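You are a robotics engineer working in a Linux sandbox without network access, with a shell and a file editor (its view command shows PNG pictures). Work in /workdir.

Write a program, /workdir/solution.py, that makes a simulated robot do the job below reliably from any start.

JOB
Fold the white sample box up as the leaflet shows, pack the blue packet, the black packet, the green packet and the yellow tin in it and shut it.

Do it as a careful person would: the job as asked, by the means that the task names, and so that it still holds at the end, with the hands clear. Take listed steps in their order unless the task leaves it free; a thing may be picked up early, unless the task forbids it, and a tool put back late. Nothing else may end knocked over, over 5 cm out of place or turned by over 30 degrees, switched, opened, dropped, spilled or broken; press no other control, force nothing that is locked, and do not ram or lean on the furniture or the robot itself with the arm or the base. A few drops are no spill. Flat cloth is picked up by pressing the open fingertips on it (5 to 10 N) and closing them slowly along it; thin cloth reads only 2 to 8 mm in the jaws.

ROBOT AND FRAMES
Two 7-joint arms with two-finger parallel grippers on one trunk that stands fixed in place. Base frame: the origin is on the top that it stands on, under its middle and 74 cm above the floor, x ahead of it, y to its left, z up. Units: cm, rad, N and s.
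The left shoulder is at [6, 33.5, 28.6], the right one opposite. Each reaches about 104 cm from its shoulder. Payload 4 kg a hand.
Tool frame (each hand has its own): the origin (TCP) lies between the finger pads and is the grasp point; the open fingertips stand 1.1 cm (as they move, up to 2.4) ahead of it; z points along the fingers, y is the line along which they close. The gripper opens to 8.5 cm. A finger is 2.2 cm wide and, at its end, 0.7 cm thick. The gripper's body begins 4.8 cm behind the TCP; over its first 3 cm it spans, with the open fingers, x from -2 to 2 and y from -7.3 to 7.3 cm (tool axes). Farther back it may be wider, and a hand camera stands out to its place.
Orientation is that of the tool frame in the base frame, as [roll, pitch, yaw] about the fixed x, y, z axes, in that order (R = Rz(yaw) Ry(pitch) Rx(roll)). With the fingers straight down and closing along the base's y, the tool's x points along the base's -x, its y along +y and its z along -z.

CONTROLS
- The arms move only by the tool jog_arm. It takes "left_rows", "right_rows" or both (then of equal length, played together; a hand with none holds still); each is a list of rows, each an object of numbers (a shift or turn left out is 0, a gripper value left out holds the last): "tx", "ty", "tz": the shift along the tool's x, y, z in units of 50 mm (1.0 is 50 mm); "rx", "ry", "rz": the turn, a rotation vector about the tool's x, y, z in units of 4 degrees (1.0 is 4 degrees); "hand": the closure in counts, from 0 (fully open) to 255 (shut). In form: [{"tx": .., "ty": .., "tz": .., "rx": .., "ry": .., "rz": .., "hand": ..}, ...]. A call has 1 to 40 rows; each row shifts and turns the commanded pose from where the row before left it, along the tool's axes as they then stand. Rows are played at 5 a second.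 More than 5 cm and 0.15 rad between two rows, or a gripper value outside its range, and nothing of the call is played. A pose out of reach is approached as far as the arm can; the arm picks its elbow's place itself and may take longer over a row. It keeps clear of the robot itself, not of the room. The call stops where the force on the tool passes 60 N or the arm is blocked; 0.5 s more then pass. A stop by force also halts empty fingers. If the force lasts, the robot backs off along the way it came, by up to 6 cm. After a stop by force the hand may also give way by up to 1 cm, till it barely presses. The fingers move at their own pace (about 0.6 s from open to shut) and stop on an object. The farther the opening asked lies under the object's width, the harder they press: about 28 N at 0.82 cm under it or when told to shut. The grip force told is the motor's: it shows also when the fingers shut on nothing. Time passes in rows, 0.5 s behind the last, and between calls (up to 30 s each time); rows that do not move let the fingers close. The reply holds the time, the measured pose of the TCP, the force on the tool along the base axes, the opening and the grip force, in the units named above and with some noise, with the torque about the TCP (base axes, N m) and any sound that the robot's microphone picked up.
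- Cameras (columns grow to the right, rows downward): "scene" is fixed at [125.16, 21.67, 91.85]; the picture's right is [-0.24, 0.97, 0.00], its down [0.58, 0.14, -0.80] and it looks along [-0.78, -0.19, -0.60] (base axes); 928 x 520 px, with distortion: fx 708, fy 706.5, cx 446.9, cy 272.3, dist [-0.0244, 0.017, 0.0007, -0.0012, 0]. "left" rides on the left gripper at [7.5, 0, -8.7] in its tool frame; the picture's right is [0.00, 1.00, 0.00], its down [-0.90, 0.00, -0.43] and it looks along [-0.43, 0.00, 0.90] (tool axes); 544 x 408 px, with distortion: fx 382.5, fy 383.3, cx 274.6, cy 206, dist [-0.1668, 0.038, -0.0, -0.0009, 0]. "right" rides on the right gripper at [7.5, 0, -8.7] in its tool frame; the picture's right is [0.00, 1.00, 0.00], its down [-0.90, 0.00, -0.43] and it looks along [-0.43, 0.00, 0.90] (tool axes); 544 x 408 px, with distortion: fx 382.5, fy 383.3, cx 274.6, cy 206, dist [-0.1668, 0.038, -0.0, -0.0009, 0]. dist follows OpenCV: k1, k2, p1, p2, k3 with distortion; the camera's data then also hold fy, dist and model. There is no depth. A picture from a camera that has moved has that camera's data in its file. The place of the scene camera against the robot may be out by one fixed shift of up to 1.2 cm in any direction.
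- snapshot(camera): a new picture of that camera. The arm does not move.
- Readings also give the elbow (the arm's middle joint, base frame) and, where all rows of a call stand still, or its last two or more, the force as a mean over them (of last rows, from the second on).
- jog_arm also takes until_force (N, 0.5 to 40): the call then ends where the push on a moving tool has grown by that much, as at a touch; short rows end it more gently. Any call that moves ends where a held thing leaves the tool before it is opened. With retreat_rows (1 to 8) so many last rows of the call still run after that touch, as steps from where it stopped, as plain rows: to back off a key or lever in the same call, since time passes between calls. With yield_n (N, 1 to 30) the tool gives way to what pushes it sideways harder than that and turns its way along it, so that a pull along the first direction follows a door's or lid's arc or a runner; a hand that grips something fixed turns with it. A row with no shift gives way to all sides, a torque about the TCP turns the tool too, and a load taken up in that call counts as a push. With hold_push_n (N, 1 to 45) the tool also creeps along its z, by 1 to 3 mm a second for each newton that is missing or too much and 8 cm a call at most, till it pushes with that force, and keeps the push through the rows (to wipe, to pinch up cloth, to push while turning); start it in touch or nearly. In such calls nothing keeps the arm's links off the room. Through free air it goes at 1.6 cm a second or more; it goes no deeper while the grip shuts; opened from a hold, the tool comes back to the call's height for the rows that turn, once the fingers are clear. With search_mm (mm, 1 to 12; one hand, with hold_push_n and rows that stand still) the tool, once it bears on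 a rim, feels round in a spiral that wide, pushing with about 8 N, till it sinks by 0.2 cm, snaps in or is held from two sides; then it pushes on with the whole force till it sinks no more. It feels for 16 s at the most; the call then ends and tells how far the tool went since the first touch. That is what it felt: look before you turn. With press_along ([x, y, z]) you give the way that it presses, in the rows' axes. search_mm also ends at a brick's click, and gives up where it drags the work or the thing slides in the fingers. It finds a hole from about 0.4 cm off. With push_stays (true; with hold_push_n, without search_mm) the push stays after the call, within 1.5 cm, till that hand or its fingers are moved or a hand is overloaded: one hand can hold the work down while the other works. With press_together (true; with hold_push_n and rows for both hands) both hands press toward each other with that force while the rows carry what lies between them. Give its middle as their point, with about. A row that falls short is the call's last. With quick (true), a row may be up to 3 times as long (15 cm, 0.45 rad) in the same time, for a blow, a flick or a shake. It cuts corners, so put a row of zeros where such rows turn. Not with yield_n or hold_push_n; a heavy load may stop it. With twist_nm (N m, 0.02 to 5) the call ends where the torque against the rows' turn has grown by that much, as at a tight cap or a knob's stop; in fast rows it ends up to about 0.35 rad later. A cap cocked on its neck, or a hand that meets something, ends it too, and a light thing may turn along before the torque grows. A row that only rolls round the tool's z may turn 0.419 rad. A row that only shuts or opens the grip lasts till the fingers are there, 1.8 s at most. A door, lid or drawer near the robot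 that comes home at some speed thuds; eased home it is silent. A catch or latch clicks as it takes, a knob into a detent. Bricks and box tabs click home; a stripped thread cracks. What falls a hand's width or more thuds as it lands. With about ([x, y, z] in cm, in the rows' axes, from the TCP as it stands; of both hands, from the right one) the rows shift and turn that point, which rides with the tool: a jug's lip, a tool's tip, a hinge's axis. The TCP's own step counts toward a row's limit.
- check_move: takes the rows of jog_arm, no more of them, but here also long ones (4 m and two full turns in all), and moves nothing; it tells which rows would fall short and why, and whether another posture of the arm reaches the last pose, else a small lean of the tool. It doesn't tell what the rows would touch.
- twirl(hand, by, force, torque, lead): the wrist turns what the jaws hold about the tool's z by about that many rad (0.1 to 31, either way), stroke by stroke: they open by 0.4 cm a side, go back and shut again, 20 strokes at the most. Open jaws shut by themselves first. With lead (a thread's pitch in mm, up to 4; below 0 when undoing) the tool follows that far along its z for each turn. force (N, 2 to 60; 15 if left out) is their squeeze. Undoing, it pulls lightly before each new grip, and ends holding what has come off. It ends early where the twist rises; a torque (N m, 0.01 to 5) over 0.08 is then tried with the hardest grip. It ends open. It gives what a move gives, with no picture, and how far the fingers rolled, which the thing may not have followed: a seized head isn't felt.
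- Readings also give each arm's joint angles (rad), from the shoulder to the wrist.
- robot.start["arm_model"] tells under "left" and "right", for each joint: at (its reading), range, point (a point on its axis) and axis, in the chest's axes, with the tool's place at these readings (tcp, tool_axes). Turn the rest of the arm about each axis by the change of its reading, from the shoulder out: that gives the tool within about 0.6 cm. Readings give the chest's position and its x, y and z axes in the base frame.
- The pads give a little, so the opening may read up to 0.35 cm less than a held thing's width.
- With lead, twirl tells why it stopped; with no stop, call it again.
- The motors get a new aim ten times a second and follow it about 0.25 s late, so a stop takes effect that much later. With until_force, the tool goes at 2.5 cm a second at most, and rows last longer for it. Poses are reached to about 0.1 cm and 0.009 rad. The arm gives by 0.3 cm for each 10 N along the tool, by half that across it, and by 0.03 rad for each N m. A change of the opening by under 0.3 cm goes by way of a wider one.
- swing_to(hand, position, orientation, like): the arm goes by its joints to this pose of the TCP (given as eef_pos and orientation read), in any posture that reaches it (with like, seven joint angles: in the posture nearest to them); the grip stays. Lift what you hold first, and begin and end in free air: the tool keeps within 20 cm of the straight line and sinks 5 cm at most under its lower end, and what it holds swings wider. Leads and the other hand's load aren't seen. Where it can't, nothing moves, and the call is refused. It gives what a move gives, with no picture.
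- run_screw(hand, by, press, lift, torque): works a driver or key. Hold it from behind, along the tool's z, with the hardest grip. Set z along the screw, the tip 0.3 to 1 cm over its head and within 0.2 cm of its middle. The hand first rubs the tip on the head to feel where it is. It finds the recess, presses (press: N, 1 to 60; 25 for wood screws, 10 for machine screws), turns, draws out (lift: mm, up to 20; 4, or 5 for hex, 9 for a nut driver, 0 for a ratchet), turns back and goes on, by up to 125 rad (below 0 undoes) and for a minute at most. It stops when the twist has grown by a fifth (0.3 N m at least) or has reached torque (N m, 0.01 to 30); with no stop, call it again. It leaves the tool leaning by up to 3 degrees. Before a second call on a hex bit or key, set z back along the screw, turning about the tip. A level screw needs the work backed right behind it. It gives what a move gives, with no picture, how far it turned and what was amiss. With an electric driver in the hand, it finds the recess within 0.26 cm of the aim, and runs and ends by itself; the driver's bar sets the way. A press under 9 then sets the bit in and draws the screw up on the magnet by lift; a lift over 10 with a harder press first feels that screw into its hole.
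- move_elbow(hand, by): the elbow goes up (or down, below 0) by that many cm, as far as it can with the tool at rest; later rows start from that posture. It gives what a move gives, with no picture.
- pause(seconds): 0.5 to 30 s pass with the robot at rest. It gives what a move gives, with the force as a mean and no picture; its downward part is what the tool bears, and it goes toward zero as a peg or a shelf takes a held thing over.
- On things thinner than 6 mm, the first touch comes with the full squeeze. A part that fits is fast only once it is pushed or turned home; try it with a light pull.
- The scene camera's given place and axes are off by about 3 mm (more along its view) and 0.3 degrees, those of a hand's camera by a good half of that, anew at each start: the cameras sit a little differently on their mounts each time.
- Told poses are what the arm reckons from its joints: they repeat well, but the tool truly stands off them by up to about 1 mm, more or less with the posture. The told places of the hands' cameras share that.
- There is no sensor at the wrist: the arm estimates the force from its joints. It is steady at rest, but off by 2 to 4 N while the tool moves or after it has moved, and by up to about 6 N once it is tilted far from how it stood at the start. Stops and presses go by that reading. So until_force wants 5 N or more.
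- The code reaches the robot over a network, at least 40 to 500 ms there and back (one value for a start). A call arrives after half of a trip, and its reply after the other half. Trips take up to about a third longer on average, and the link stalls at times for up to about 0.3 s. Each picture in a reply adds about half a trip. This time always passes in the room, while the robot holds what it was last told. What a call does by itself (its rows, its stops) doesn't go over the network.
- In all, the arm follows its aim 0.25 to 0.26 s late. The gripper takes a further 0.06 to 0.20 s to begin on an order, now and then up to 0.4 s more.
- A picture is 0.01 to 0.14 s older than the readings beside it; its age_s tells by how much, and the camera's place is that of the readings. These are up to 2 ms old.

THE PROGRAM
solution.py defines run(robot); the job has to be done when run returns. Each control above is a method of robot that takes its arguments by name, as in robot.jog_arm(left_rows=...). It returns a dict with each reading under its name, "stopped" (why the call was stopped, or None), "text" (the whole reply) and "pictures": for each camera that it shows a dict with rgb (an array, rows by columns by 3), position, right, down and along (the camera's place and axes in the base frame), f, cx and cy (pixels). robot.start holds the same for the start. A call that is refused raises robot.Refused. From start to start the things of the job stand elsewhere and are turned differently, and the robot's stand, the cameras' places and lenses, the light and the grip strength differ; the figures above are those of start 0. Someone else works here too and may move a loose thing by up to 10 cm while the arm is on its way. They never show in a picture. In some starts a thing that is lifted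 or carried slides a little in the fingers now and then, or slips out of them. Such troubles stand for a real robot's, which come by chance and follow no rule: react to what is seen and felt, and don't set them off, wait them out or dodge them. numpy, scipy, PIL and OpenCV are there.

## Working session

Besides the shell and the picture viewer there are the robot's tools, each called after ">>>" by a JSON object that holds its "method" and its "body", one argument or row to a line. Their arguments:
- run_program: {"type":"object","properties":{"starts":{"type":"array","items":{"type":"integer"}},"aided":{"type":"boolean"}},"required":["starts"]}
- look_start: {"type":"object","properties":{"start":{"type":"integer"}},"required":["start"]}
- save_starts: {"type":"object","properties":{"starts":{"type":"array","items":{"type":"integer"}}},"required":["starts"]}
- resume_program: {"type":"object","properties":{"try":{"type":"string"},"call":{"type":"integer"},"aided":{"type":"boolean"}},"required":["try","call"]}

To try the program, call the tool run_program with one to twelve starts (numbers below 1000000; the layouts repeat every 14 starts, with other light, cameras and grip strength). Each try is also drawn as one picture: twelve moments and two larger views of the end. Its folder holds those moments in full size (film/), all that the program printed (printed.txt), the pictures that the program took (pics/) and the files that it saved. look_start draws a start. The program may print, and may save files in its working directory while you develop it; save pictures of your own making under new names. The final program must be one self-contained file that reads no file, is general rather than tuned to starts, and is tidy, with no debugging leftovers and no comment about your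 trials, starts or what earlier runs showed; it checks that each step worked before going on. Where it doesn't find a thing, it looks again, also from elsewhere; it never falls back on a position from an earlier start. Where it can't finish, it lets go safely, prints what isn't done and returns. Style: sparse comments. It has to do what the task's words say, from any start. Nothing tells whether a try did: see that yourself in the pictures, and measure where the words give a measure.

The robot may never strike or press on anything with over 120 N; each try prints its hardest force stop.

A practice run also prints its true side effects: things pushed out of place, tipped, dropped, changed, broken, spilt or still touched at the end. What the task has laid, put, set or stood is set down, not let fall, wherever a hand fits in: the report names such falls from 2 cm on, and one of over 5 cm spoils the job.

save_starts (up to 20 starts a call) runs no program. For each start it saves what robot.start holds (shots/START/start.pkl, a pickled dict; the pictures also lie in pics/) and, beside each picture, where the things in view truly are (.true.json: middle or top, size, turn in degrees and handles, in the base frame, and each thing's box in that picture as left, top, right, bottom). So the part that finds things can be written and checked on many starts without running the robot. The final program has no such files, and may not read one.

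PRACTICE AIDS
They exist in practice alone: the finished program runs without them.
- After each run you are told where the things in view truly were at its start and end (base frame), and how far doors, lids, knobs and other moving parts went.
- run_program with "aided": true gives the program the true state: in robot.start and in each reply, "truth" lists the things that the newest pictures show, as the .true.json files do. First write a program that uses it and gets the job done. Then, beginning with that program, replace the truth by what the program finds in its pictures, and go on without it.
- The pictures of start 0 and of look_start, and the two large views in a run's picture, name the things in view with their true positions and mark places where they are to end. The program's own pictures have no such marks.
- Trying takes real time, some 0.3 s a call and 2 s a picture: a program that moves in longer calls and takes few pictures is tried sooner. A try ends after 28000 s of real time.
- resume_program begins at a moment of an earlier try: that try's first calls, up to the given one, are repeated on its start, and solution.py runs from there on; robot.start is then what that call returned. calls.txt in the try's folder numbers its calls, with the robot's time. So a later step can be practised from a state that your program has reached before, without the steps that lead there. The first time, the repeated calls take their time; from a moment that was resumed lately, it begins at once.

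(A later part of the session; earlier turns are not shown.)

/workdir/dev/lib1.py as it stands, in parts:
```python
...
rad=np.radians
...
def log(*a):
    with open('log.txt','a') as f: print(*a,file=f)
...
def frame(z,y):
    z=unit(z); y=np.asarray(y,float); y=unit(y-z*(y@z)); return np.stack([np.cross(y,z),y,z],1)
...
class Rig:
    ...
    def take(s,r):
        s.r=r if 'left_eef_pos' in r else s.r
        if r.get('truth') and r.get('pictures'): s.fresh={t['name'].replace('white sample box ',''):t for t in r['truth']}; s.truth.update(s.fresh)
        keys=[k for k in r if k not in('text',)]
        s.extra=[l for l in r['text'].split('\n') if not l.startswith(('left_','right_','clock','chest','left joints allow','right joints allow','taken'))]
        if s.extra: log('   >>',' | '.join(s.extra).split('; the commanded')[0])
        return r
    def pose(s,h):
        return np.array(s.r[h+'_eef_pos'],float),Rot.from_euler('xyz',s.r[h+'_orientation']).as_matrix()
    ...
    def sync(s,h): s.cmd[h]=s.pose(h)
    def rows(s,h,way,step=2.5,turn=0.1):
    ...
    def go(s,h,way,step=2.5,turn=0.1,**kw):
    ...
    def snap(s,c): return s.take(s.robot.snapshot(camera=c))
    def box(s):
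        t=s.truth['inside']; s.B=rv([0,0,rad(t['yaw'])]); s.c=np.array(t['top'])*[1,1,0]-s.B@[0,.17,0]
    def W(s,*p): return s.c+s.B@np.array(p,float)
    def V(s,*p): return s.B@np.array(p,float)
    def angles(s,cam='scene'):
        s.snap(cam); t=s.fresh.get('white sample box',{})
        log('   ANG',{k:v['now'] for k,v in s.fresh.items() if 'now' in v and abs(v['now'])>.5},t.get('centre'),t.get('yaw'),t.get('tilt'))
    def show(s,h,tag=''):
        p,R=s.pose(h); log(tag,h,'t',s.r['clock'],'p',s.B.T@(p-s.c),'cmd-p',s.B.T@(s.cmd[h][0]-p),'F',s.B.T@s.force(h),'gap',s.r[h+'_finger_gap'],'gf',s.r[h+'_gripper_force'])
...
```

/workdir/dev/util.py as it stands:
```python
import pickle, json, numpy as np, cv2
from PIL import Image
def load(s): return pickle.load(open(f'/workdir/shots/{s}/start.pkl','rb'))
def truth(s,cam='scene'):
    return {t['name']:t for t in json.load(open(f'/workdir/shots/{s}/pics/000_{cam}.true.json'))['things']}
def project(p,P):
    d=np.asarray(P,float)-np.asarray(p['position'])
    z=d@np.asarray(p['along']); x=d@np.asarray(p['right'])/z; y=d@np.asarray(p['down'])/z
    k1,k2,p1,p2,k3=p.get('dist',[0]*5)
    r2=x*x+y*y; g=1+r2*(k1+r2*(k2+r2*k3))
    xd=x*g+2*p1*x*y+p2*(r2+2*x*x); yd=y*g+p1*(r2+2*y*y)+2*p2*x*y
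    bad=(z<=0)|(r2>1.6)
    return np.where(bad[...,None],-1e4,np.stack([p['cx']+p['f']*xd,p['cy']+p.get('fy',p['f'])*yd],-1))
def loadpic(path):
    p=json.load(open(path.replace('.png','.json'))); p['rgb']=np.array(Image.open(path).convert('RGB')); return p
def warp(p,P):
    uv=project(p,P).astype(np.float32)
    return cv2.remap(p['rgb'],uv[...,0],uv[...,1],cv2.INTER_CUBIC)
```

View /tmp/m.png

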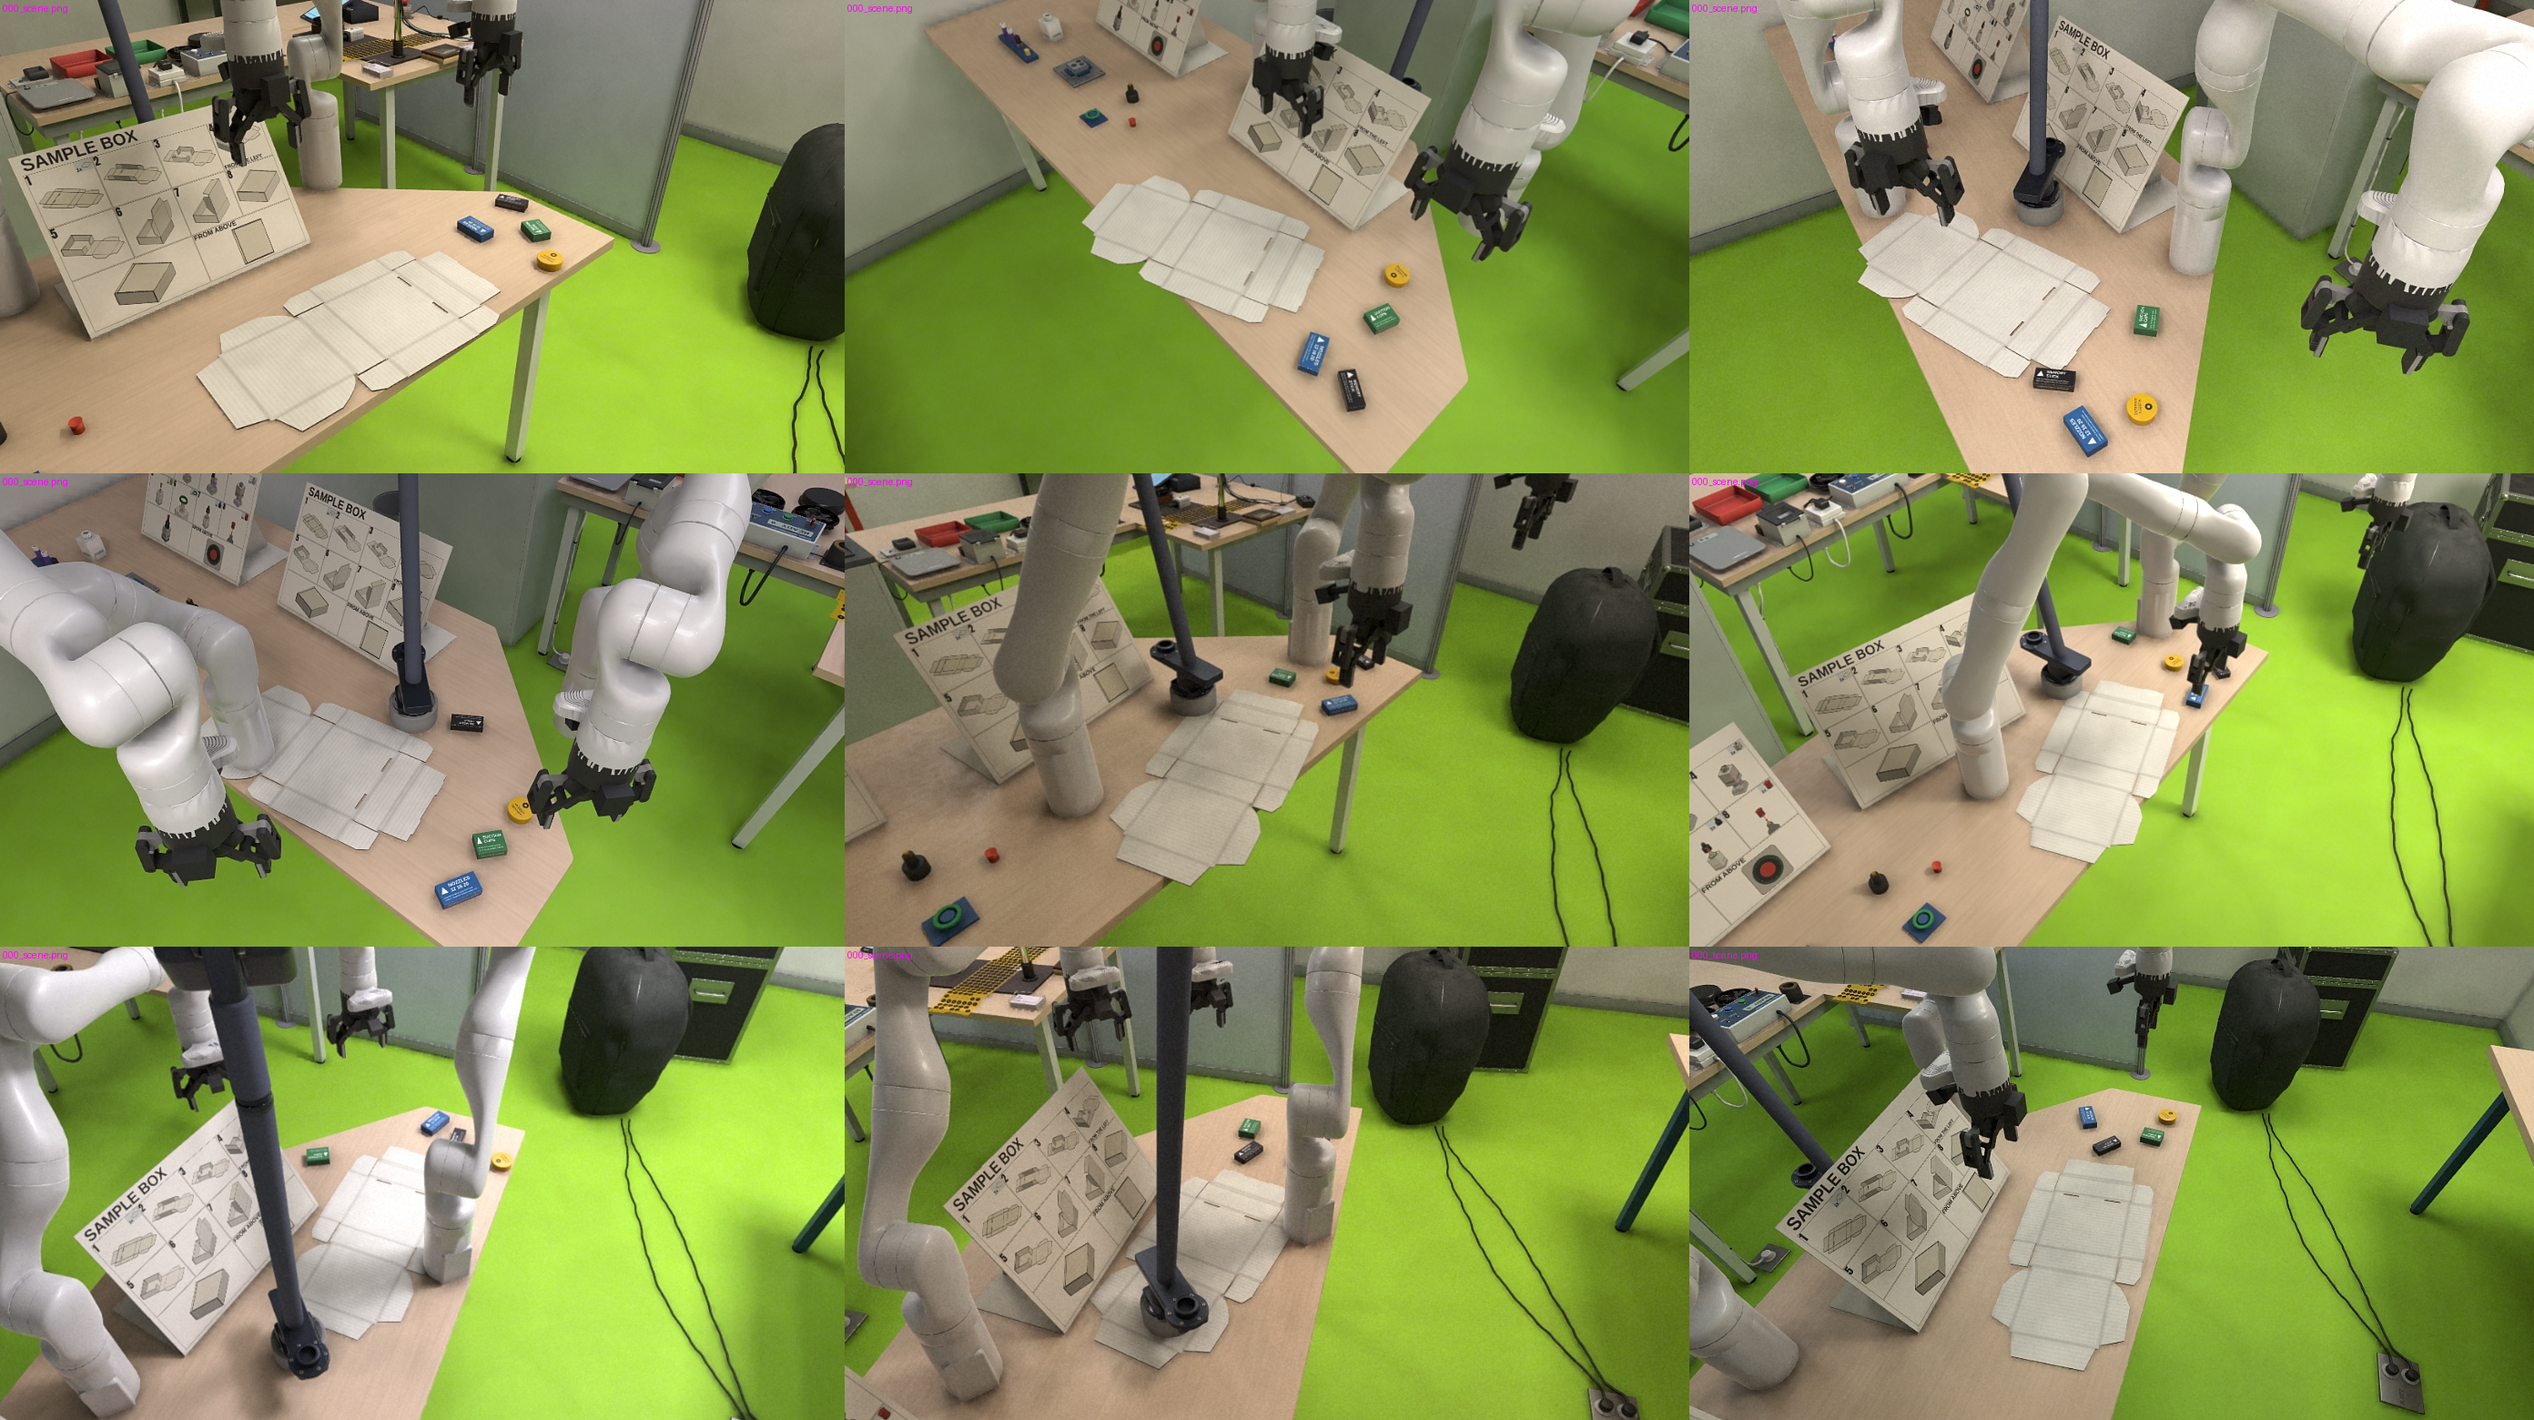

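```bash
cd /workdir; ls runs/002_start7/pics runs/003_start7/pics; python - <<'E'
import json
for t in json.load(open('/workdir/shots/7/pics/000_scene.true.json'))['things']:
    print({k:v for k,v in t.items() if k!='box'})
E
```

```text
runs/002_start7/pics:
000_left.json
000_left.png
000_right.json
000_right.png
000_scene.json
000_scene.png
003_left.json
003_left.png
006_left.json
006_left.png
008_left.json
008_left.png
010_left.json
010_left.png
012_left.json
012_left.png
016_right.json
016_right.png
018_right.json
018_right.png
020_right.json
020_right.png
023_right.json
023_right.png
025_right.json
025_right.png
059_scene.json
059_scene.png

runs/003_start7/pics:
000_left.json
000_left.png
000_right.json
000_right.png
000_scene.json
000_scene.png
038_scene.json
038_scene.png
040_scene.json
040_scene.png
042_scene.json
042_scene.png
044_scene.json
044_scene.png
046_scene.json
046_scene.png
048_scene.json
048_scene.png
050_scene.json
050_scene.png
052_scene.json
052_scene.png
054_scene.json
054_scene.png
056_scene.json
056_scene.png
058_scene.json
058_scene.png
060_scene.json
060_scene.png
062_scene.json
062_scene.png
064_scene.json
064_scene.png
067_scene.json
067_scene.png
068_left.json
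068_left.png
069_right.json
069_right.png
{'name': 'white sample box', 'centre': [52.2, 13.5, 0.2], 'size': [17.3, 15.3, 0.3], 'yaw': 177.0, 'tilt': 0, 'foot_top_z': [0.0, 0.3]}
{'name': 'blue packet', 'centre': [45.0, 42.5, 1.0], 'size': [7.0, 3.6, 1.9], 'yaw': 176.0, 'tilt': 0, 'foot_top_z': [0.0, 1.9]}
{'name': 'white sample box inside', 'top': [52.2, 13.3, 0.3], 'size': [14.6, 11.6], 'yaw': 177.0}
{'name': 'black packet', 'centre': [42.9, 56.3, 0.9], 'size': [6.6, 3.0, 1.7], 'yaw': 22.0, 'tilt': 0, 'foot_top_z': [0.0, 1.7]}
{'name': 'green packet', 'centre': [53.5, 51.1, 1.0], 'size': [5.2, 4.0, 1.9], 'yaw': 156.0, 'tilt': 0, 'foot_top_z': [0.0, 1.9]}
{'name': 'yellow tin', 'centre': [61.8, 44.5, 0.9], 'size': [4.8, 4.8, 1.8], 'yaw': -1.0, 'tilt': 0, 'foot_top_z': [0.0, 1.8]}
{'name': 'white sample box right back ear', 'centre': [40.5, 3.9, 0.2], 'handles': [[40.9, 1.7, 0.2]], 'moves': 'turns', 'axis': [-1.0, 0.05, 0.0], 'pivot': [40.6, 6.7, 0.2], 'now': 0.0, 'shut_open': [90.0, 0.0]}
{'name': 'leaflet', 'centre': [16.5, -5.2, 13.3], 'size': [42.0, 19.3, 26.5], 'yaw': 90.0, 'tilt': 0, 'foot_top_z': [0.0, 26.5]}
{'name': 'white sample box right lid wing', 'centre': [41.1, -6.2, 0.2], 'handles': [[39.5, -7.4, 0.2]], 'moves': 'turns', 'axis': [0.05, 1.0, 0.0], 'pivot': [43.1, -6.0, 0.2], 'now': 0.0, 'shut_open': [90.0, 0.0]}
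{'name': 'white sample box right side', 'centre': [41.0, 14.0, 0.2], 'moves': 'turns', 'axis': [0.05, 1.0, 0.0], 'pivot': [43.6, 13.9, 0.2], 'now': -0.0, 'shut_open': [90.0, 0.0]}
{'name': 'white sample box back wall', 'centre': [51.7, 3.3, 0.2], 'moves': 'turns', 'axis': [-1.0, 0.05, 0.0], 'pivot': [51.9, 5.8, 0.2], 'now': -0.0, 'shut_open': [90.0, 0.0]}
{'name': 'white sample box lid', 'centre': [51.2, -6.4, 0.2], 'moves': 'turns', 'axis': [-1.0, 0.05, 0.0], 'pivot': [51.6, 0.7, 0.2], 'now': -0.0, 'shut_open': [90.0, 0.0]}
{'name': 'white sample box inner wall', 'centre': [53.0, 29.4, 0.2], 'handles': [[53.1, 31.1, 0.2]], 'moves': 'turns', 'axis': [1.0, -0.05, 0.0], 'pivot': [52.9, 26.9, 0.2], 'now': -0.0, 'shut_open': [90.0, 0.0]}
{'name': 'white sample box right front ear', 'centre': [41.5, 24.3, 0.2], 'handles': [[42.1, 26.5, 0.2]], 'moves': 'turns', 'axis': [1.0, -0.05, 0.0], 'pivot': [41.3, 21.4, 0.2], 'now': -0.0, 'shut_open': [90.0, 0.0]}
{'name': 'white sample box wall top', 'centre': [52.9, 26.6, 0.2], 'moves': 'turns', 'axis': [1.0, -0.05, 0.0], 'pivot': [52.9, 26.2, 0.2], 'now': -0.0, 'shut_open': [90.0, 0.0]}
{'name': 'white sample box lid flap', 'centre': [50.8, -15.6, 0.2], 'handles': [[50.7, -17.0, 0.2]], 'moves': 'turns', 'axis': [-1.0, 0.05, 0.0], 'pivot': [50.9, -13.5, 0.2], 'now': 0.0, 'shut_open': [90.0, 0.0]}
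```

```bash
cd /workdir/dev; cat maps.py; cat > tmap.py <<'E'
from util import *
from PIL import ImageDraw
tiles=[]
for s in range(14):
    st=load(s); T=truth(s); p=st['pictures']['scene']
    t=T['white sample box inside']; a=np.radians(t['yaw']); B=np.array([[np.cos(a),-np.sin(a),0],[np.sin(a),np.cos(a),0],[0,0,1]])
    c=np.array(t['top'])*[1,1,0]
    k=3.2
    Yg,Xg=np.meshgrid(np.arange(-65,65,1/k),np.arange(-30,70,1/k)[::-1])
    im=Image.fromarray(warp(p,np.stack([Xg,-Yg,0*Xg],-1)@B.T+c)); d=ImageDraw.Draw(im)
    def px(P):
        b=B.T@(np.array([P[0],P[1],0])-c); return ((-b[1]+65)*k,(70-b[0])*k)
    for P,r,col in(((0,0),4.5,'blue'),((6,33.5),4.6,'red'),((6,-33.5),4.6,'magenta'),((6,33.5),24.4,'red'),((6,-33.5),24.4,'magenta'),((6,33.5),72,'red'),((6,-33.5),72,'magenta')):
        u,v=px(P); d.ellipse([u-r*k,v-r*k,u+r*k,v+r*k],outline=col,width=2)
    if 'leaflet' in T:
        L=T['leaflet']; b=np.radians(L['yaw']); e=np.array([[np.cos(b),np.sin(b)],[-np.sin(b),np.cos(b)]])
        d.polygon([px(np.array(L['centre'][:2])+np.array([i*L['size'][0]/2,j*L['size'][1]/2])@e) for i,j in((1,1),(1,-1),(-1,-1),(-1,1))],outline='cyan')
    d.text((5,5),str(s),fill='yellow',font_size=24)
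    tiles.append(im)
w,h=tiles[0].size
M=Image.new('RGB',(w*4,h*4))
for i,t in enumerate(tiles): M.paste(t,((i%4)*w,(i//4)*h))
M.save('/tmp/m.png')
E
python tmap.py
```

```text
from util import *
ims=[]
for s in range(14):
    p=load(s)['pictures']['scene']
    k=3
    X,Y=np.meshgrid(np.arange(85,-45,-1/k),np.arange(75,-75,-1/k),indexing='ij')
    im=warp(p,np.stack([X,Y,0*X],-1)).copy()
    f=lambda x,y:(int((75-y)*k),int((85-x)*k))
    for c,r in(((6,33),4.6),((6,-33),4.6),((0,0),4.5)): cv2.circle(im,f(*c),int(r*k),(255,0,0),2)
    for c in((6,33),(6,-33)): cv2.circle(im,f(*c),int(24.4*k),(0,0,255),1)
    cv2.putText(im,str(s),(5,25),0,1,(255,0,255),2)
    ims.append(im)
ims+= [0*ims[0]]*2
for j in range(2):
    Image.fromarray(np.vstack([np.hstack(ims[j*8+i*4:j*8+i*4+4]) for i in range(2)])).save(f'/tmp/map{j}.png')
```

View /tmp/m.png

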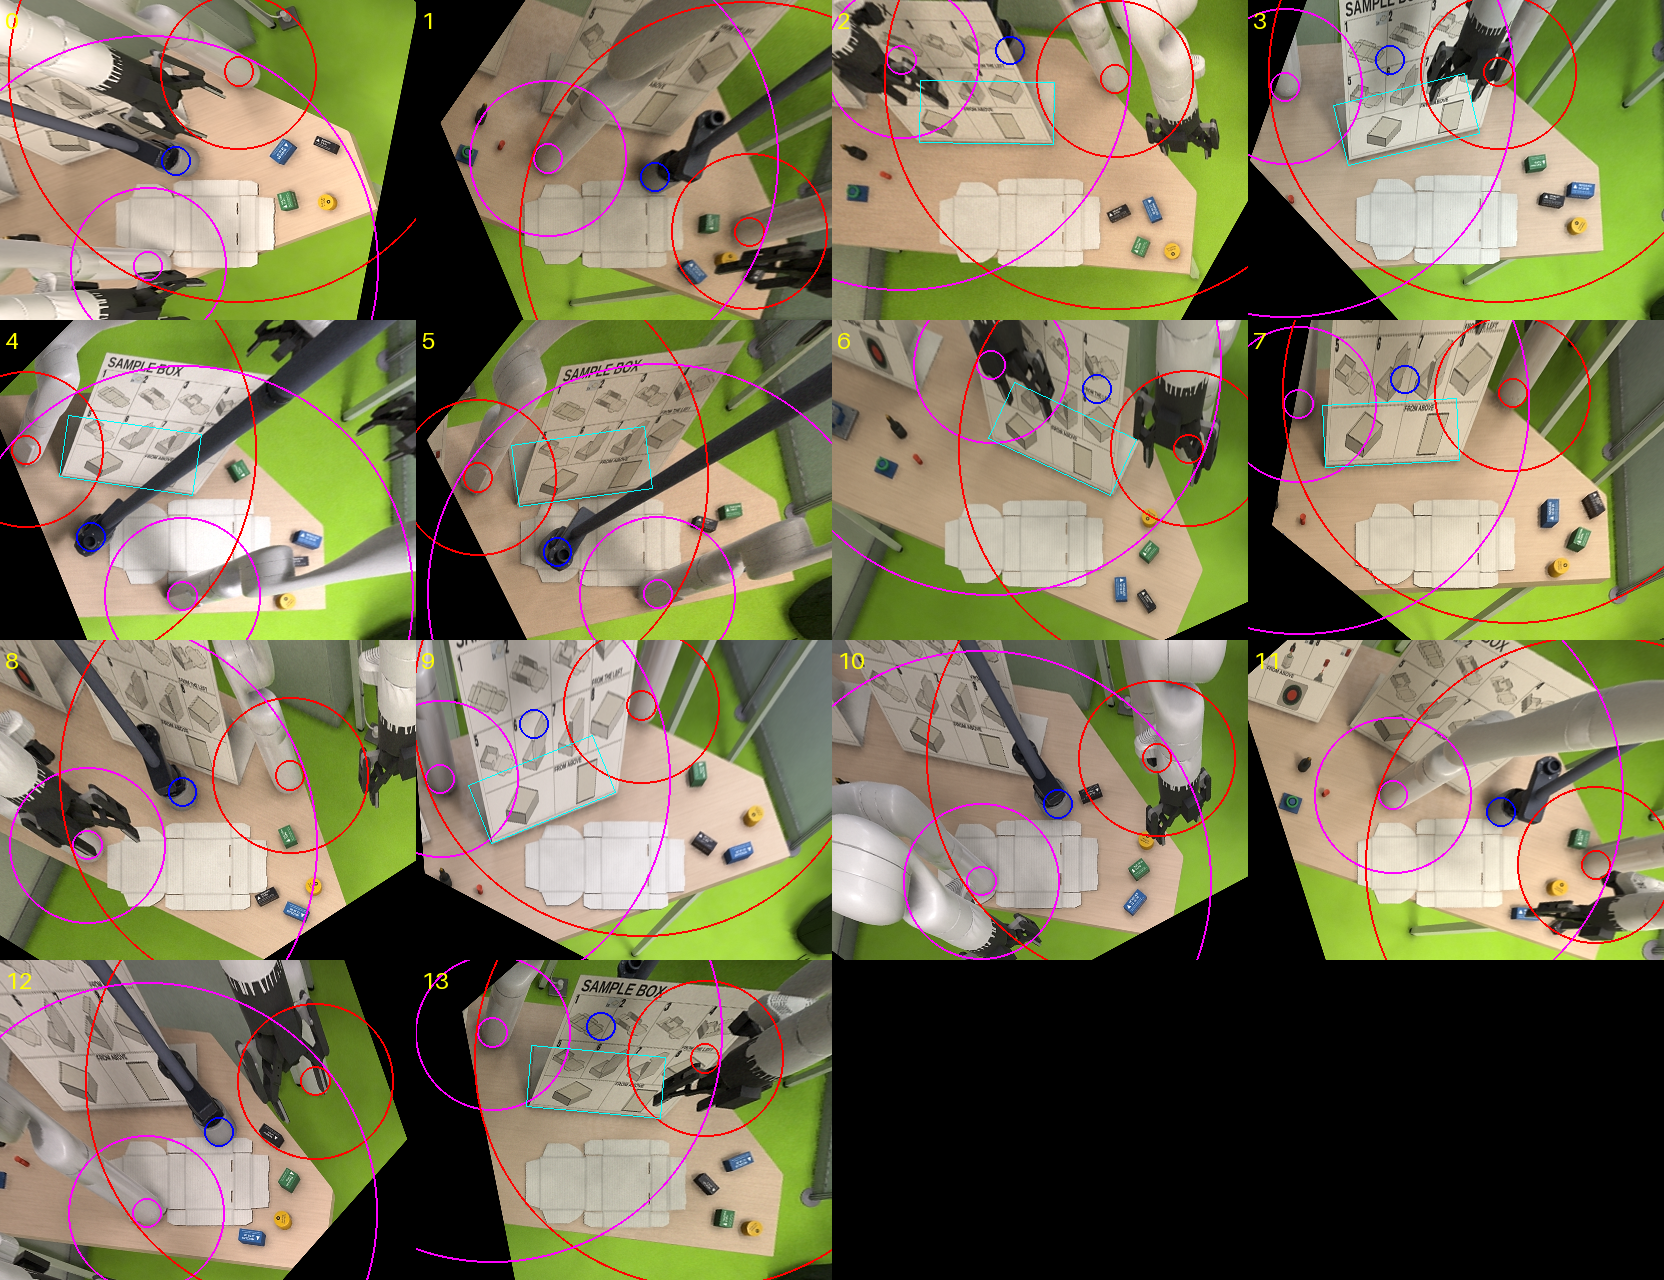

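>>> {"method": "save_starts", "body": {
  "starts": [21,35,49,63]
}}

```text
shots/21: start.pkl, pics/000_scene.true.json, pics/000_right.true.json, pics/000_left.true.json
shots/35: start.pkl, pics/000_scene.true.json, pics/000_right.true.json, pics/000_left.true.json
shots/49: start.pkl, pics/000_scene.true.json, pics/000_right.true.json, pics/000_left.true.json
shots/63: start.pkl, pics/000_scene.true.json, pics/000_right.true.json, pics/000_left.true.json
```

```bash
cd /workdir/dev; cat e7.py | head -60
```

```text
def run(robot):
    g=Rig(robot); g.box(); W,V=g.W,g.V
    A=abs(robot.start['pictures']['scene']['f']-682.7)<.01
    h,l='right','left'
    def ori(t):
        L=frame(V(-np.sin(t),0,-np.cos(t)),V(1,0,0))
        if L[1,0]<0: L=frame(L[:,2],-L[:,1])
        return L
    s=np.sign(ori(0)[:,1]@V(1,0,0))
    if g.c[0]<30:
        L=frame(-Z,V(1,0,0))
        if L[0,0]>0: L=frame(-Z,V(-1,0,0))
        g.grip(l,0,1); g.go(l,[(W(-2,-4,25),L),(W(-2,-4,1.8),L)],4); g.show(l)
        g.go(l,[g.cmd[l]]*3,hold_push_n=12); g.sync(l); g.show(l)
        p=g.cmd[l][0]
        for d in(V(0,-2.5,0),V(-3,-2.5,0),V(3,0,0)):
            g.go(l,[(p+d,L)],.7,hold_push_n=12); g.show(l); g.angles()
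        return
    if A:
        H=frame(V(0,-np.sin(rad(25)),-np.cos(rad(25))),Y)
        g.go(h,[(W(-1,3,9),H,255),(W(-1,3,2.7),H)],4)
        g.go(h,[g.cmd[h]]*3,hold_push_n=30,push_stays=True,press_along=[float(x) for x in H.T@-Z]); g.show(h,'hold')
        L=ori(rad(5)); tip=np.array([0,s*4.25,1.06])
        P=lambda x,z,y=-3:(W(x,y,z)-L@tip,L)
        g.swing(l,*P(14.3,6)); g.angles(); g.box()
        g.go(l,[P(14.1,.8)]); g.go(l,[P(14.1,-1)],.2,until_force=5); g.show(l,'table'); g.show(h)
        z0=(g.pose(l)[0]+L@tip)[2]; log('z0',z0)
        r=5.1-1.0
        g.go(l,[P(8.65+r,z0-.08)],.5); g.show(l,'pre'); g.show(h)
        g.go(l,[P(8.65+r*np.cos(rad(a)),z0+4.6*np.sin(rad(a))) for a in(20,40,60)],3); g.show(l); g.angles()
        if g.truth['right side']['now']<5: return
        def arc(a,r=4.2):
            a=rad(a); return P(8.65+r*np.cos(a)+.15*np.sin(a),.15+r*np.sin(a)-.25*np.cos(a))
        g.go(l,[arc(b) for b in(80,100,120,135,152)],2); g.take(robot.pause(seconds=12)); g.show(l); g.angles()
        g.go(l,[arc(b) for b in(130,100,70)],2.5); g.angles(); g.box()
        # ear with the back of the inner finger
        L=ori(0); E=lambda x,y,gap=8.5:(W(x+gap/2,y,1.0+tipz(gap)),L,cnt(gap))
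        g.go(l,[P(10,8),(E(11,-11)[0]+7*Z,L),E(11,-11)],3)
        g.go(l,[E(7.5,-10.5),E(5.5,-8.8)],1); g.show(l,'ear1'); g.angles(); g.snap(l)
        g.go(l,[E(4.5,-6),E(4.5,-3.5)],1); g.show(l,'ear2'); g.angles()
        g.go(l,[E(6.5,-3.5,4),E(7.9,-3.5,1)],1); g.grip(l,255,5); g.show(l,'ear3'); g.angles()
        g.go(l,[E(6.5,-3.5,4),E(4.5,-3.5,8.5),(E(4.5,-3.5)[0]+6*Z,L)],2); g.angles()
    else:
        g.go(h,[(g.cmd[h][0]+[0,-20,5],g.cmd[h][1])],4)
        def Q(t,gap,x,z,c=None): 
            L=ori(rad(t)); return (W(x,-2,z)-L@[0,-s*(gap/2+.7),tipz(gap)],L,cnt(c or gap))
        g.go(l,[Q(3,6.8,6.6,8),Q(3,6.8,6.6,.6)],4,.14)
        g.go(l,[g.cmd[l]]*3,hold_push_n=15); g.sync(l); g.show(l,'press')
        g.take(robot.jog_arm(left_rows=[{'hand':cnt(5.6)}]*3,hold_push_n=15)); g.show(l,'pinch'); g.angles()
        gap=g.r[l+'_finger_gap']
        g.take(robot.jog_arm(left_rows=[{'rx':-s*7/4*np.sign(1)*(1 if (rv(g.pose(l)[1][:,0]*-s*.1)@g.pose(l)[1][:,1]*s)[2]>(g.pose(l)[1][:,1]*s)[2] else -1)}]*4,hold_push_n=15,about=[0,float(-s*(gap/2+.7)),float(tipz(gap))])); g.show(l,'roll'); g.angles()
        g.take(robot.jog_arm(left_rows=[{'hand':cnt(7.5)}]*2)); g.show(l,'open'); g.angles()
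```

```bash
cd /workdir/dev; cat >> lib1.py <<'E'
def which(robot):
    import glob
    f=robot.start['pictures']['scene']['f']
    for d in glob.glob('/workdir/shots/*'):
        import json
        if abs(json.load(open(d+'/pics/000_scene.json'))['f']-f)<.02: return int(d.split('/')[-1])
def go2(g,ways,step=2.5,turn=.1,**kw):
    rr={h:g.rows(h,w,step,turn) for h,w in ways.items()}; n=max(len(r[0]) for r in rr.values())
    r=g.take(g.robot.jog_arm(**{h+'_rows':x[0]+[{}]*(n-len(x[0])) for h,x in rr.items()},**kw))
    for h in rr:
        if r['stopped']: g.sync(h)
        else: g.cmd[h]=rr[h][1]
    return r
def near(g,h,z,y):
    A=frame(z,y); B=frame(z,-np.asarray(y)); R=g.cmd[h][1]
    return A if np.trace(R.T@A)>np.trace(R.T@B) else B
fl=lambda v:[float(x) for x in v]
E
cat > e8.py <<'E'
def run(robot):
    g=Rig(robot); g.box(); W,V=g.W,g.V; n=which(robot); log('start',n)
    h,l='right','left'
    def hold(x,y,F):
        H=frame(V(0,-np.sin(rad(20)),-np.cos(rad(20))),Y)
        g.go(h,[(W(x,y,9),H,255),(W(x,y,2.6),H)],4)
        g.go(h,[g.cmd[h]]*4,hold_push_n=F,push_stays=True,press_along=fl(H.T@-Z)); g.show(h,'hold')
    def touch(a,P,x,y):
        g.go(a,[P(x,y,8),P(x,y,.8)],4,.14); g.go(a,[P(x,y,-1)],.2,until_force=5); g.show(a,'table')
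        return g.pose(a)[0][2]-P(x,y,0)[0][2]
    if n==7:
        hold(0,4,30); g.angles(); g.box()
        L=frame(-Z,V(1,0,0))
        if L[1,0]<0: L=frame(-Z,V(-1,0,0))
        P=lambda x,y,z:(W(x,y-1.1,z+1.06),L)
        z0=touch(l,P,0,-19.2); log('z0',z0)
        g.go(l,[P(0,-18.2,z0+.05)],.3); g.show(l,'pre'); g.show(h)
        for a in(3,6,10,15,22,30,45):
            r=10.97-.45
            g.go(l,[P(0,-7.66-r*np.cos(rad(a)),z0+10.97*np.sin(rad(a)))],.5); g.show(l,a); g.angles()
        g.snap(l)
        g.go(l,[P(0,-22,6)]); g.angles()
    elif n==21:
        L={a:near(g,a,-Z,V(0,1,0)) for a in(h,l)}; sg={l:-1,h:1}
        P=lambda a,x,z:(W(sg[a]*(x+1.1),2,z+1.06),L[a])
        z0=touch(h,lambda x,y,z:P(h,x,z),14.4,0); log('z0',z0)
        g.go(l,[P(l,14.4,8),P(l,14.4,z0+.05)],4); g.go(h,[P(h,14.4,z0+.05)])
        for x,z in((13.3,.05),(13.3,1),(13.2,2.5),(12.8,2.5),(12.4,2.5),(11.8,3),(11,3.6)):
            go2(g,{a:[P(a,x,z0+z)] for a in(h,l)},.3); g.show(l,(x,z)); g.show(h); g.angles()
        go2(g,{a:[P(a,14.5,z0+2)] for a in(h,l)},.5); g.angles()
    else:
        hold(-1,4,45); g.angles(); g.box()
        L=near(g,l,-Z,V(0,1,0))
        P=lambda x,y,z:(W(x+1.1,y,z+1.06),L)
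        z0=touch(l,P,14.3,-2.5); log('z0',z0)
        g.go(l,[P(12.5,-2.5,z0+.05)],.3); g.show(l,'pre'); g.show(h); g.angles()
        for a in(5,10,15,22,30,45):
            g.go(l,[P(8.65+3.85*np.cos(rad(a)),-2.5,z0+5.1*np.sin(rad(a)))],.3); g.show(l,a); g.angles()
        g.go(l,[P(15,-2.5,3)]); g.angles()
E
cat lib1.py e8.py > ../solution.py
```

```text
(no output)
```

>>> {"method": "run_program", "body": {
  "starts": [7,21,35],
  "aided": true
}}

```text
start 7: the program ran to its end; ended at 22 s after 23 calls; force stops 0; side effects: kit box is still touched; picture: runs/011_start7/film.png
truly, at the start (base frame, cm): white sample box middle [52.2, 13.5, 0.2], turned 177.0 degrees; blue packet middle [45.0, 42.5, 1.0], turned 176.0 degrees; white sample box inside top [52.2, 13.3, 0.3], turned 177.0 degrees; black packet middle [42.9, 56.3, 0.9], turned 22.0 degrees; green packet middle [53.5, 51.1, 1.0], turned 156.0 degrees; yellow tin middle [61.8, 44.5, 0.9], turned -1.0 degrees; white sample box right back ear middle [40.5, 3.9, 0.2], turned to 0.0 degrees (shut 90.0, open 0.0); leaflet middle [16.5, -5.2, 13.3], turned 90.0 degrees; white sample box right lid wing middle [41.1, -6.2, 0.2], turned to 0.0 degrees (shut 90.0, open 0.0); white sample box right side middle [41.0, 14.0, 0.2], turned to -0.0 degrees (shut 90.0, open 0.0); white sample box back wall middle [51.7, 3.3, 0.2], turned to -0.0 degrees (shut 90.0, open 0.0); white sample box lid middle [51.2, -6.4, 0.2], turned to -0.0 degrees (shut 90.0, open 0.0); white sample box inner wall middle [53.0, 29.4, 0.2], turned to -0.0 degrees (shut 90.0, open 0.0); white sample box right front ear middle [41.5, 24.3, 0.2], turned to -0.0 degrees (shut 90.0, open 0.0); white sample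 box wall top middle [52.9, 26.6, 0.2], turned to -0.0 degrees (shut 90.0, open 0.0); white sample box lid flap middle [50.8, -15.6, 0.2], turned to 0.0 degrees (shut 90.0, open 0.0)
truly, at the end (base frame, cm): white sample box middle [52.4, 13.6, 0.2], turned 177.0 degrees; blue packet middle [45.0, 42.5, 1.0], turned 176.0 degrees; white sample box inside top [52.4, 13.5, 0.3], turned 177.0 degrees; green packet middle [53.5, 51.1, 1.0], turned 156.0 degrees; yellow tin middle [61.8, 44.5, 0.9], turned -1.0 degrees; white sample box back wall middle [51.9, 3.4, 0.2], turned to 0.1 degrees (shut 90.0, open 0.0); white sample box inner wall middle [53.2, 29.6, 0.2], turned to -1.0 degrees (shut 90.0, open 0.0); white sample box wall top middle [53.0, 26.7, 0.2], turned to -0.9 degrees (shut 90.0, open 0.0); white sample box right side middle [41.2, 14.2, 0.2], turned to 0.1 degrees (shut 90.0, open 0.0); white sample box left side middle [63.6, 13.1, 0.2], turned to 0.1 degrees (shut 90.0, open 0.0); white sample box right back ear middle [40.7, 4.0, 0.2], turned to 0.1 degrees (shut 90.0, open 0.0); white sample box left back ear middle [63.1, 2.9, 0.2], turned to 0.1 degrees (shut 90.0, open 0.0); white sample box front wall middle [52.9, 23.8, 0.2], turned to 1.0 degrees (shut 90.0, open 0.0); white sample box lid middle [51.4, -6.3, 0.2], turned to -0.1 degrees (shut 90.0, open 0.0); white sample box right front ear middle [41.7, 24.4, 0.2], turned to -0.0 degrees (shut 90.0, open 0.0); white sample box left front ear middle [64.1, 23.3, 0.2], turned to -0.0 degrees (shut 90.0, open 0.0)
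truly, parts that move: white sample box right back ear turns from 90 (shut) to 0 (open) degrees: 0 at the start, 0 to 0.1 on the way, 0.1 at the end; white sample box right lid wing turns from 90 (shut) to 0 (open) degrees: 0 at the start, 0 to 0 on the way, 0 at the end; white sample box right side turns from 90 (shut) to 0 (open) degrees: -0 at the start, -0 to 0.1 on the way, 0.1 at the end; white sample box back wall turns from 90 (shut) to 0 (open) degrees: -0 at the start, -0 to 0.1 on the way, 0.1 at the end; white sample box lid turns from 90 (shut) to 0 (open) degrees: -0 at the start, -0.1 to -0 on the way, -0.1 at the end; white sample box inner wall turns from 90 (shut) to 0 (open) degrees: -0 at the start, -1.1 to 10.4 on the way, -1 at the end; white sample box right front ear turns from 90 (shut) to 0 (open) degrees: -0 at the start, -0 to -0 on the way, -0 at the end; white sample box wall top turns from 90 (shut) to 0 (open) degrees: -0 at the start, -0.9 to 11.3 on the way, -0.9 at the end

start 21: the program ran to its end; ended at 19 s after 21 calls; force stops 0; side effects: kit box is still touched; picture: runs/011_start21/film.png
truly, at the start (base frame, cm): white sample box middle [52.2, 13.5, 0.2], turned 177.0 degrees; blue packet middle [45.0, 42.5, 1.0], turned 176.0 degrees; white sample box inside top [52.2, 13.3, 0.3], turned 177.0 degrees; black packet middle [42.9, 56.3, 0.9], turned 22.0 degrees; green packet middle [53.5, 51.1, 1.0], turned 156.0 degrees; yellow tin middle [61.8, 44.5, 0.9], turned -1.0 degrees; white sample box right back ear middle [40.5, 3.9, 0.2], turned to 0.0 degrees (shut 90.0, open 0.0); white sample box right side middle [41.0, 14.0, 0.2], turned to -0.0 degrees (shut 90.0, open 0.0); white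 sample box back wall middle [51.7, 3.3, 0.2], turned to -0.0 degrees (shut 90.0, open 0.0); white sample box right lid wing middle [41.1, -6.2, 0.2], turned to 0.0 degrees (shut 90.0, open 0.0); white sample box lid middle [51.2, -6.4, 0.2], turned to -0.0 degrees (shut 90.0, open 0.0); white sample box right front ear middle [41.5, 24.3, 0.2], turned to -0.0 degrees (shut 90.0, open 0.0); white sample box front wall middle [52.7, 23.7, 0.2], turned to -0.0 degrees (shut 90.0, open 0.0); white sample box left back ear middle [62.9, 2.8, 0.2], turned to 0.0 degrees (shut 90.0, open 0.0); white sample box left side middle [63.4, 12.9, 0.2], turned to -0.0 degrees (shut 90.0, open 0.0); white sample box wall top middle [52.9, 26.6, 0.2], turned to -0.0 degrees (shut 90.0, open 0.0)
truly, at the end (base frame, cm): white sample box middle [53.0, 13.9, 0.1], turned 177.0 degrees; blue packet middle [45.0, 42.5, 1.0], turned 176.0 degrees; white sample box inside top [53.0, 13.8, 0.3], turned 177.0 degrees; black packet middle [42.9, 56.3, 0.9], turned 22.0 degrees; green packet middle [53.5, 51.1, 1.0], turned 156.0 degrees; yellow tin middle [61.8, 44.5, 0.9], turned -1.0 degrees; white sample box back wall middle [52.5, 3.7, 0.2], turned to 0.2 degrees (shut 90.0, open 0.0); white sample box right side middle [41.9, 14.5, 0.5], turned to 7.3 degrees (shut 90.0, open 0.0); white sample box right front ear middle [42.4, 24.8, 0.5], turned to -0.0 degrees (shut 90.0, open 0.0); white sample box left side middle [64.2, 13.3, 0.2], turned to 0.2 degrees (shut 90.0, open 0.0); white sample box left back ear middle [63.6, 3.1, 0.2], turned to 0.2 degrees (shut 90.0, open 0.0); white sample box right back ear middle [41.3, 4.4, 0.5], turned to 0.1 degrees (shut 90.0, open 0.0);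 white sample box front wall middle [53.6, 24.1, 0.2], turned to 0.2 degrees (shut 90.0, open 0.0); white sample box lid middle [51.9, -6.0, 0.2], turned to -0.2 degrees (shut 90.0, open 0.0); white sample box wall top middle [53.8, 27.0, 0.2], turned to -0.0 degrees (shut 90.0, open 0.0); white sample box left front ear middle [64.8, 23.5, 0.2], turned to -0.0 degrees (shut 90.0, open 0.0)
truly, parts that move: white sample box right back ear turns from 90 (shut) to 0 (open) degrees: 0 at the start, 0 to 0.1 on the way, 0.1 at the end; white sample box right side turns from 90 (shut) to 0 (open) degrees: -0 at the start, -0 to 26.4 on the way, 7.3 at the end; white sample box back wall turns from 90 (shut) to 0 (open) degrees: -0 at the start, -0 to 0.2 on the way, 0.2 at the end; white sample box right lid wing turns from 90 (shut) to 0 (open) degrees: 0 at the start, 0 to 0 on the way, 0 at the end; white sample box lid turns from 90 (shut) to 0 (open) degrees: -0 at the start, -0.2 to -0 on the way, -0.2 at the end; white sample box right front ear turns from 90 (shut) to 0 (open) degrees: -0 at the start, -0 to -0 on the way, -0 at the end; white sample box front wall turns from 90 (shut) to 0 (open) degrees: -0 at the start, -0 to 0.2 on the way, 0.2 at the end; white sample box left back ear turns from 90 (shut) to 0 (open) degrees: 0 at the start, 0 to 0.2 on the way, 0.2 at the end

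start 35: the program ran to its end; ended at 20 s after 21 calls; force stops 0; side effects: kit box is still touched; picture: runs/011_start35/film.png
truly, at the start (base frame, cm): white sample box middle [52.2, 13.5, 0.2], turned 177.0 degrees; blue packet middle [44.9, 42.5, 1.0], turned 176.0 degrees; white sample box inside top [52.2, 13.3, 0.3], turned 177.0 degrees; black packet middle [42.9, 56.3, 0.9], turned 22.0 degrees; green packet middle [53.5, 51.1, 1.0], turned 156.0 degrees; yellow tin middle [61.8, 44.5, 0.9], turned -1.0 degrees; white sample box right back ear middle [40.5, 3.9, 0.2], turned to 0.0 degrees (shut 90.0, open 0.0); white sample box right side middle [41.0, 14.0, 0.2], turned to -0.0 degrees (shut 90.0, open 0.0); white sample box right lid wing middle [41.1, -6.2, 0.2], turned to 0.0 degrees (shut 90.0, open 0.0); leaflet middle [16.5, -5.2, 13.3], turned 90.0 degrees; white sample box back wall middle [51.7, 3.3, 0.2], turned to -0.0 degrees (shut 90.0, open 0.0); white sample box right front ear middle [41.5, 24.3, 0.2], turned to -0.0 degrees (shut 90.0, open 0.0); white sample box lid middle [51.3, -6.4, 0.2], turned to -0.0 degrees (shut 90.0, open 0.0); white sample box front wall middle [52.7, 23.7, 0.2], turned to -0.0 degrees (shut 90.0, open 0.0); white sample box wall top middle [52.9, 26.6, 0.2], turned to -0.0 degrees (shut 90.0, open 0.0); white sample box left back ear middle [62.9, 2.8, 0.2], turned to 0.0 degrees (shut 90.0, open 0.0)
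truly, at the end (base frame, cm): white sample box middle [53.0, 13.9, 0.1], turned 177.0 degrees; blue packet middle [44.9, 42.5, 1.0], turned 176.0 degrees; white sample box inside top [52.9, 13.7, 0.3], turned 177.0 degrees; black packet middle [42.9, 56.3, 0.9], turned 22.0 degrees; green packet middle [53.5, 51.1, 1.0], turned 156.0 degrees; yellow tin middle [61.8, 44.5, 0.9], turned -1.0 degrees; white sample box back wall middle [52.4, 3.7, 0.2], turned to 0.3 degrees (shut 90.0, open 0.0); white sample box right side middle [41.9, 14.5, 0.9], turned to 16.9 degrees (shut 90.0, open 0.0); white sample box right front ear middle [42.5, 24.7, 0.9], turned to 0.0 degrees (shut 90.0, open 0.0); white sample box left side middle [64.2, 13.2, 0.2], turned to 0.2 degrees (shut 90.0, open 0.0); white sample box left back ear middle [63.6, 3.1, 0.2], turned to 0.2 degrees (shut 90.0, open 0.0); white sample box right back ear middle [41.3, 4.3, 0.9], turned to 0.2 degrees (shut 90.0, open 0.0); white sample box front wall middle [53.5, 24.1, 0.2], turned to 0.3 degrees (shut 90.0, open 0.0); white sample box lid middle [51.8, -6.0, 0.2], turned to -0.2 degrees (shut 90.0, open 0.0); white sample box wall top middle [53.7, 27.0, 0.2], turned to -0.0 degrees (shut 90.0, open 0.0); white sample box left front ear middle [64.7, 23.5, 0.2], turned to -0.0 degrees (shut 90.0, open 0.0)
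truly, parts that move: white sample box right back ear turns from 90 (shut) to 0 (open) degrees: 0 at the start, 0 to 0.2 on the way, 0.2 at the end; white sample box right side turns from 90 (shut) to 0 (open) degrees: -0 at the start, -0 to 43.5 on the way, 16.9 at the end; white sample box right lid wing turns from 90 (shut) to 0 (open) degrees: 0 at the start, 0 to 0 on the way, 0 at the end; white sample box back wall turns from 90 (shut) to 0 (open) degrees: -0 at the start, -0 to 0.3 on the way, 0.3 at the end; white sample box right front ear turns from 90 (shut) to 0 (open) degrees: -0 at the start, -0 to -0 on the way, 0 at the end; white sample box lid turns from 90 (shut) to 0 (open) degrees: -0 at the start, -0.2 to -0 on the way, -0.2 at the end; white sample box front wall turns from 90 (shut) to 0 (open) degrees: -0 at the start, -0 to 0.3 on the way, 0.3 at the end; white sample box wall top turns from 90 (shut) to 0 (open) degrees: -0 at the start, -0 to -0 on the way, -0 at the end
```

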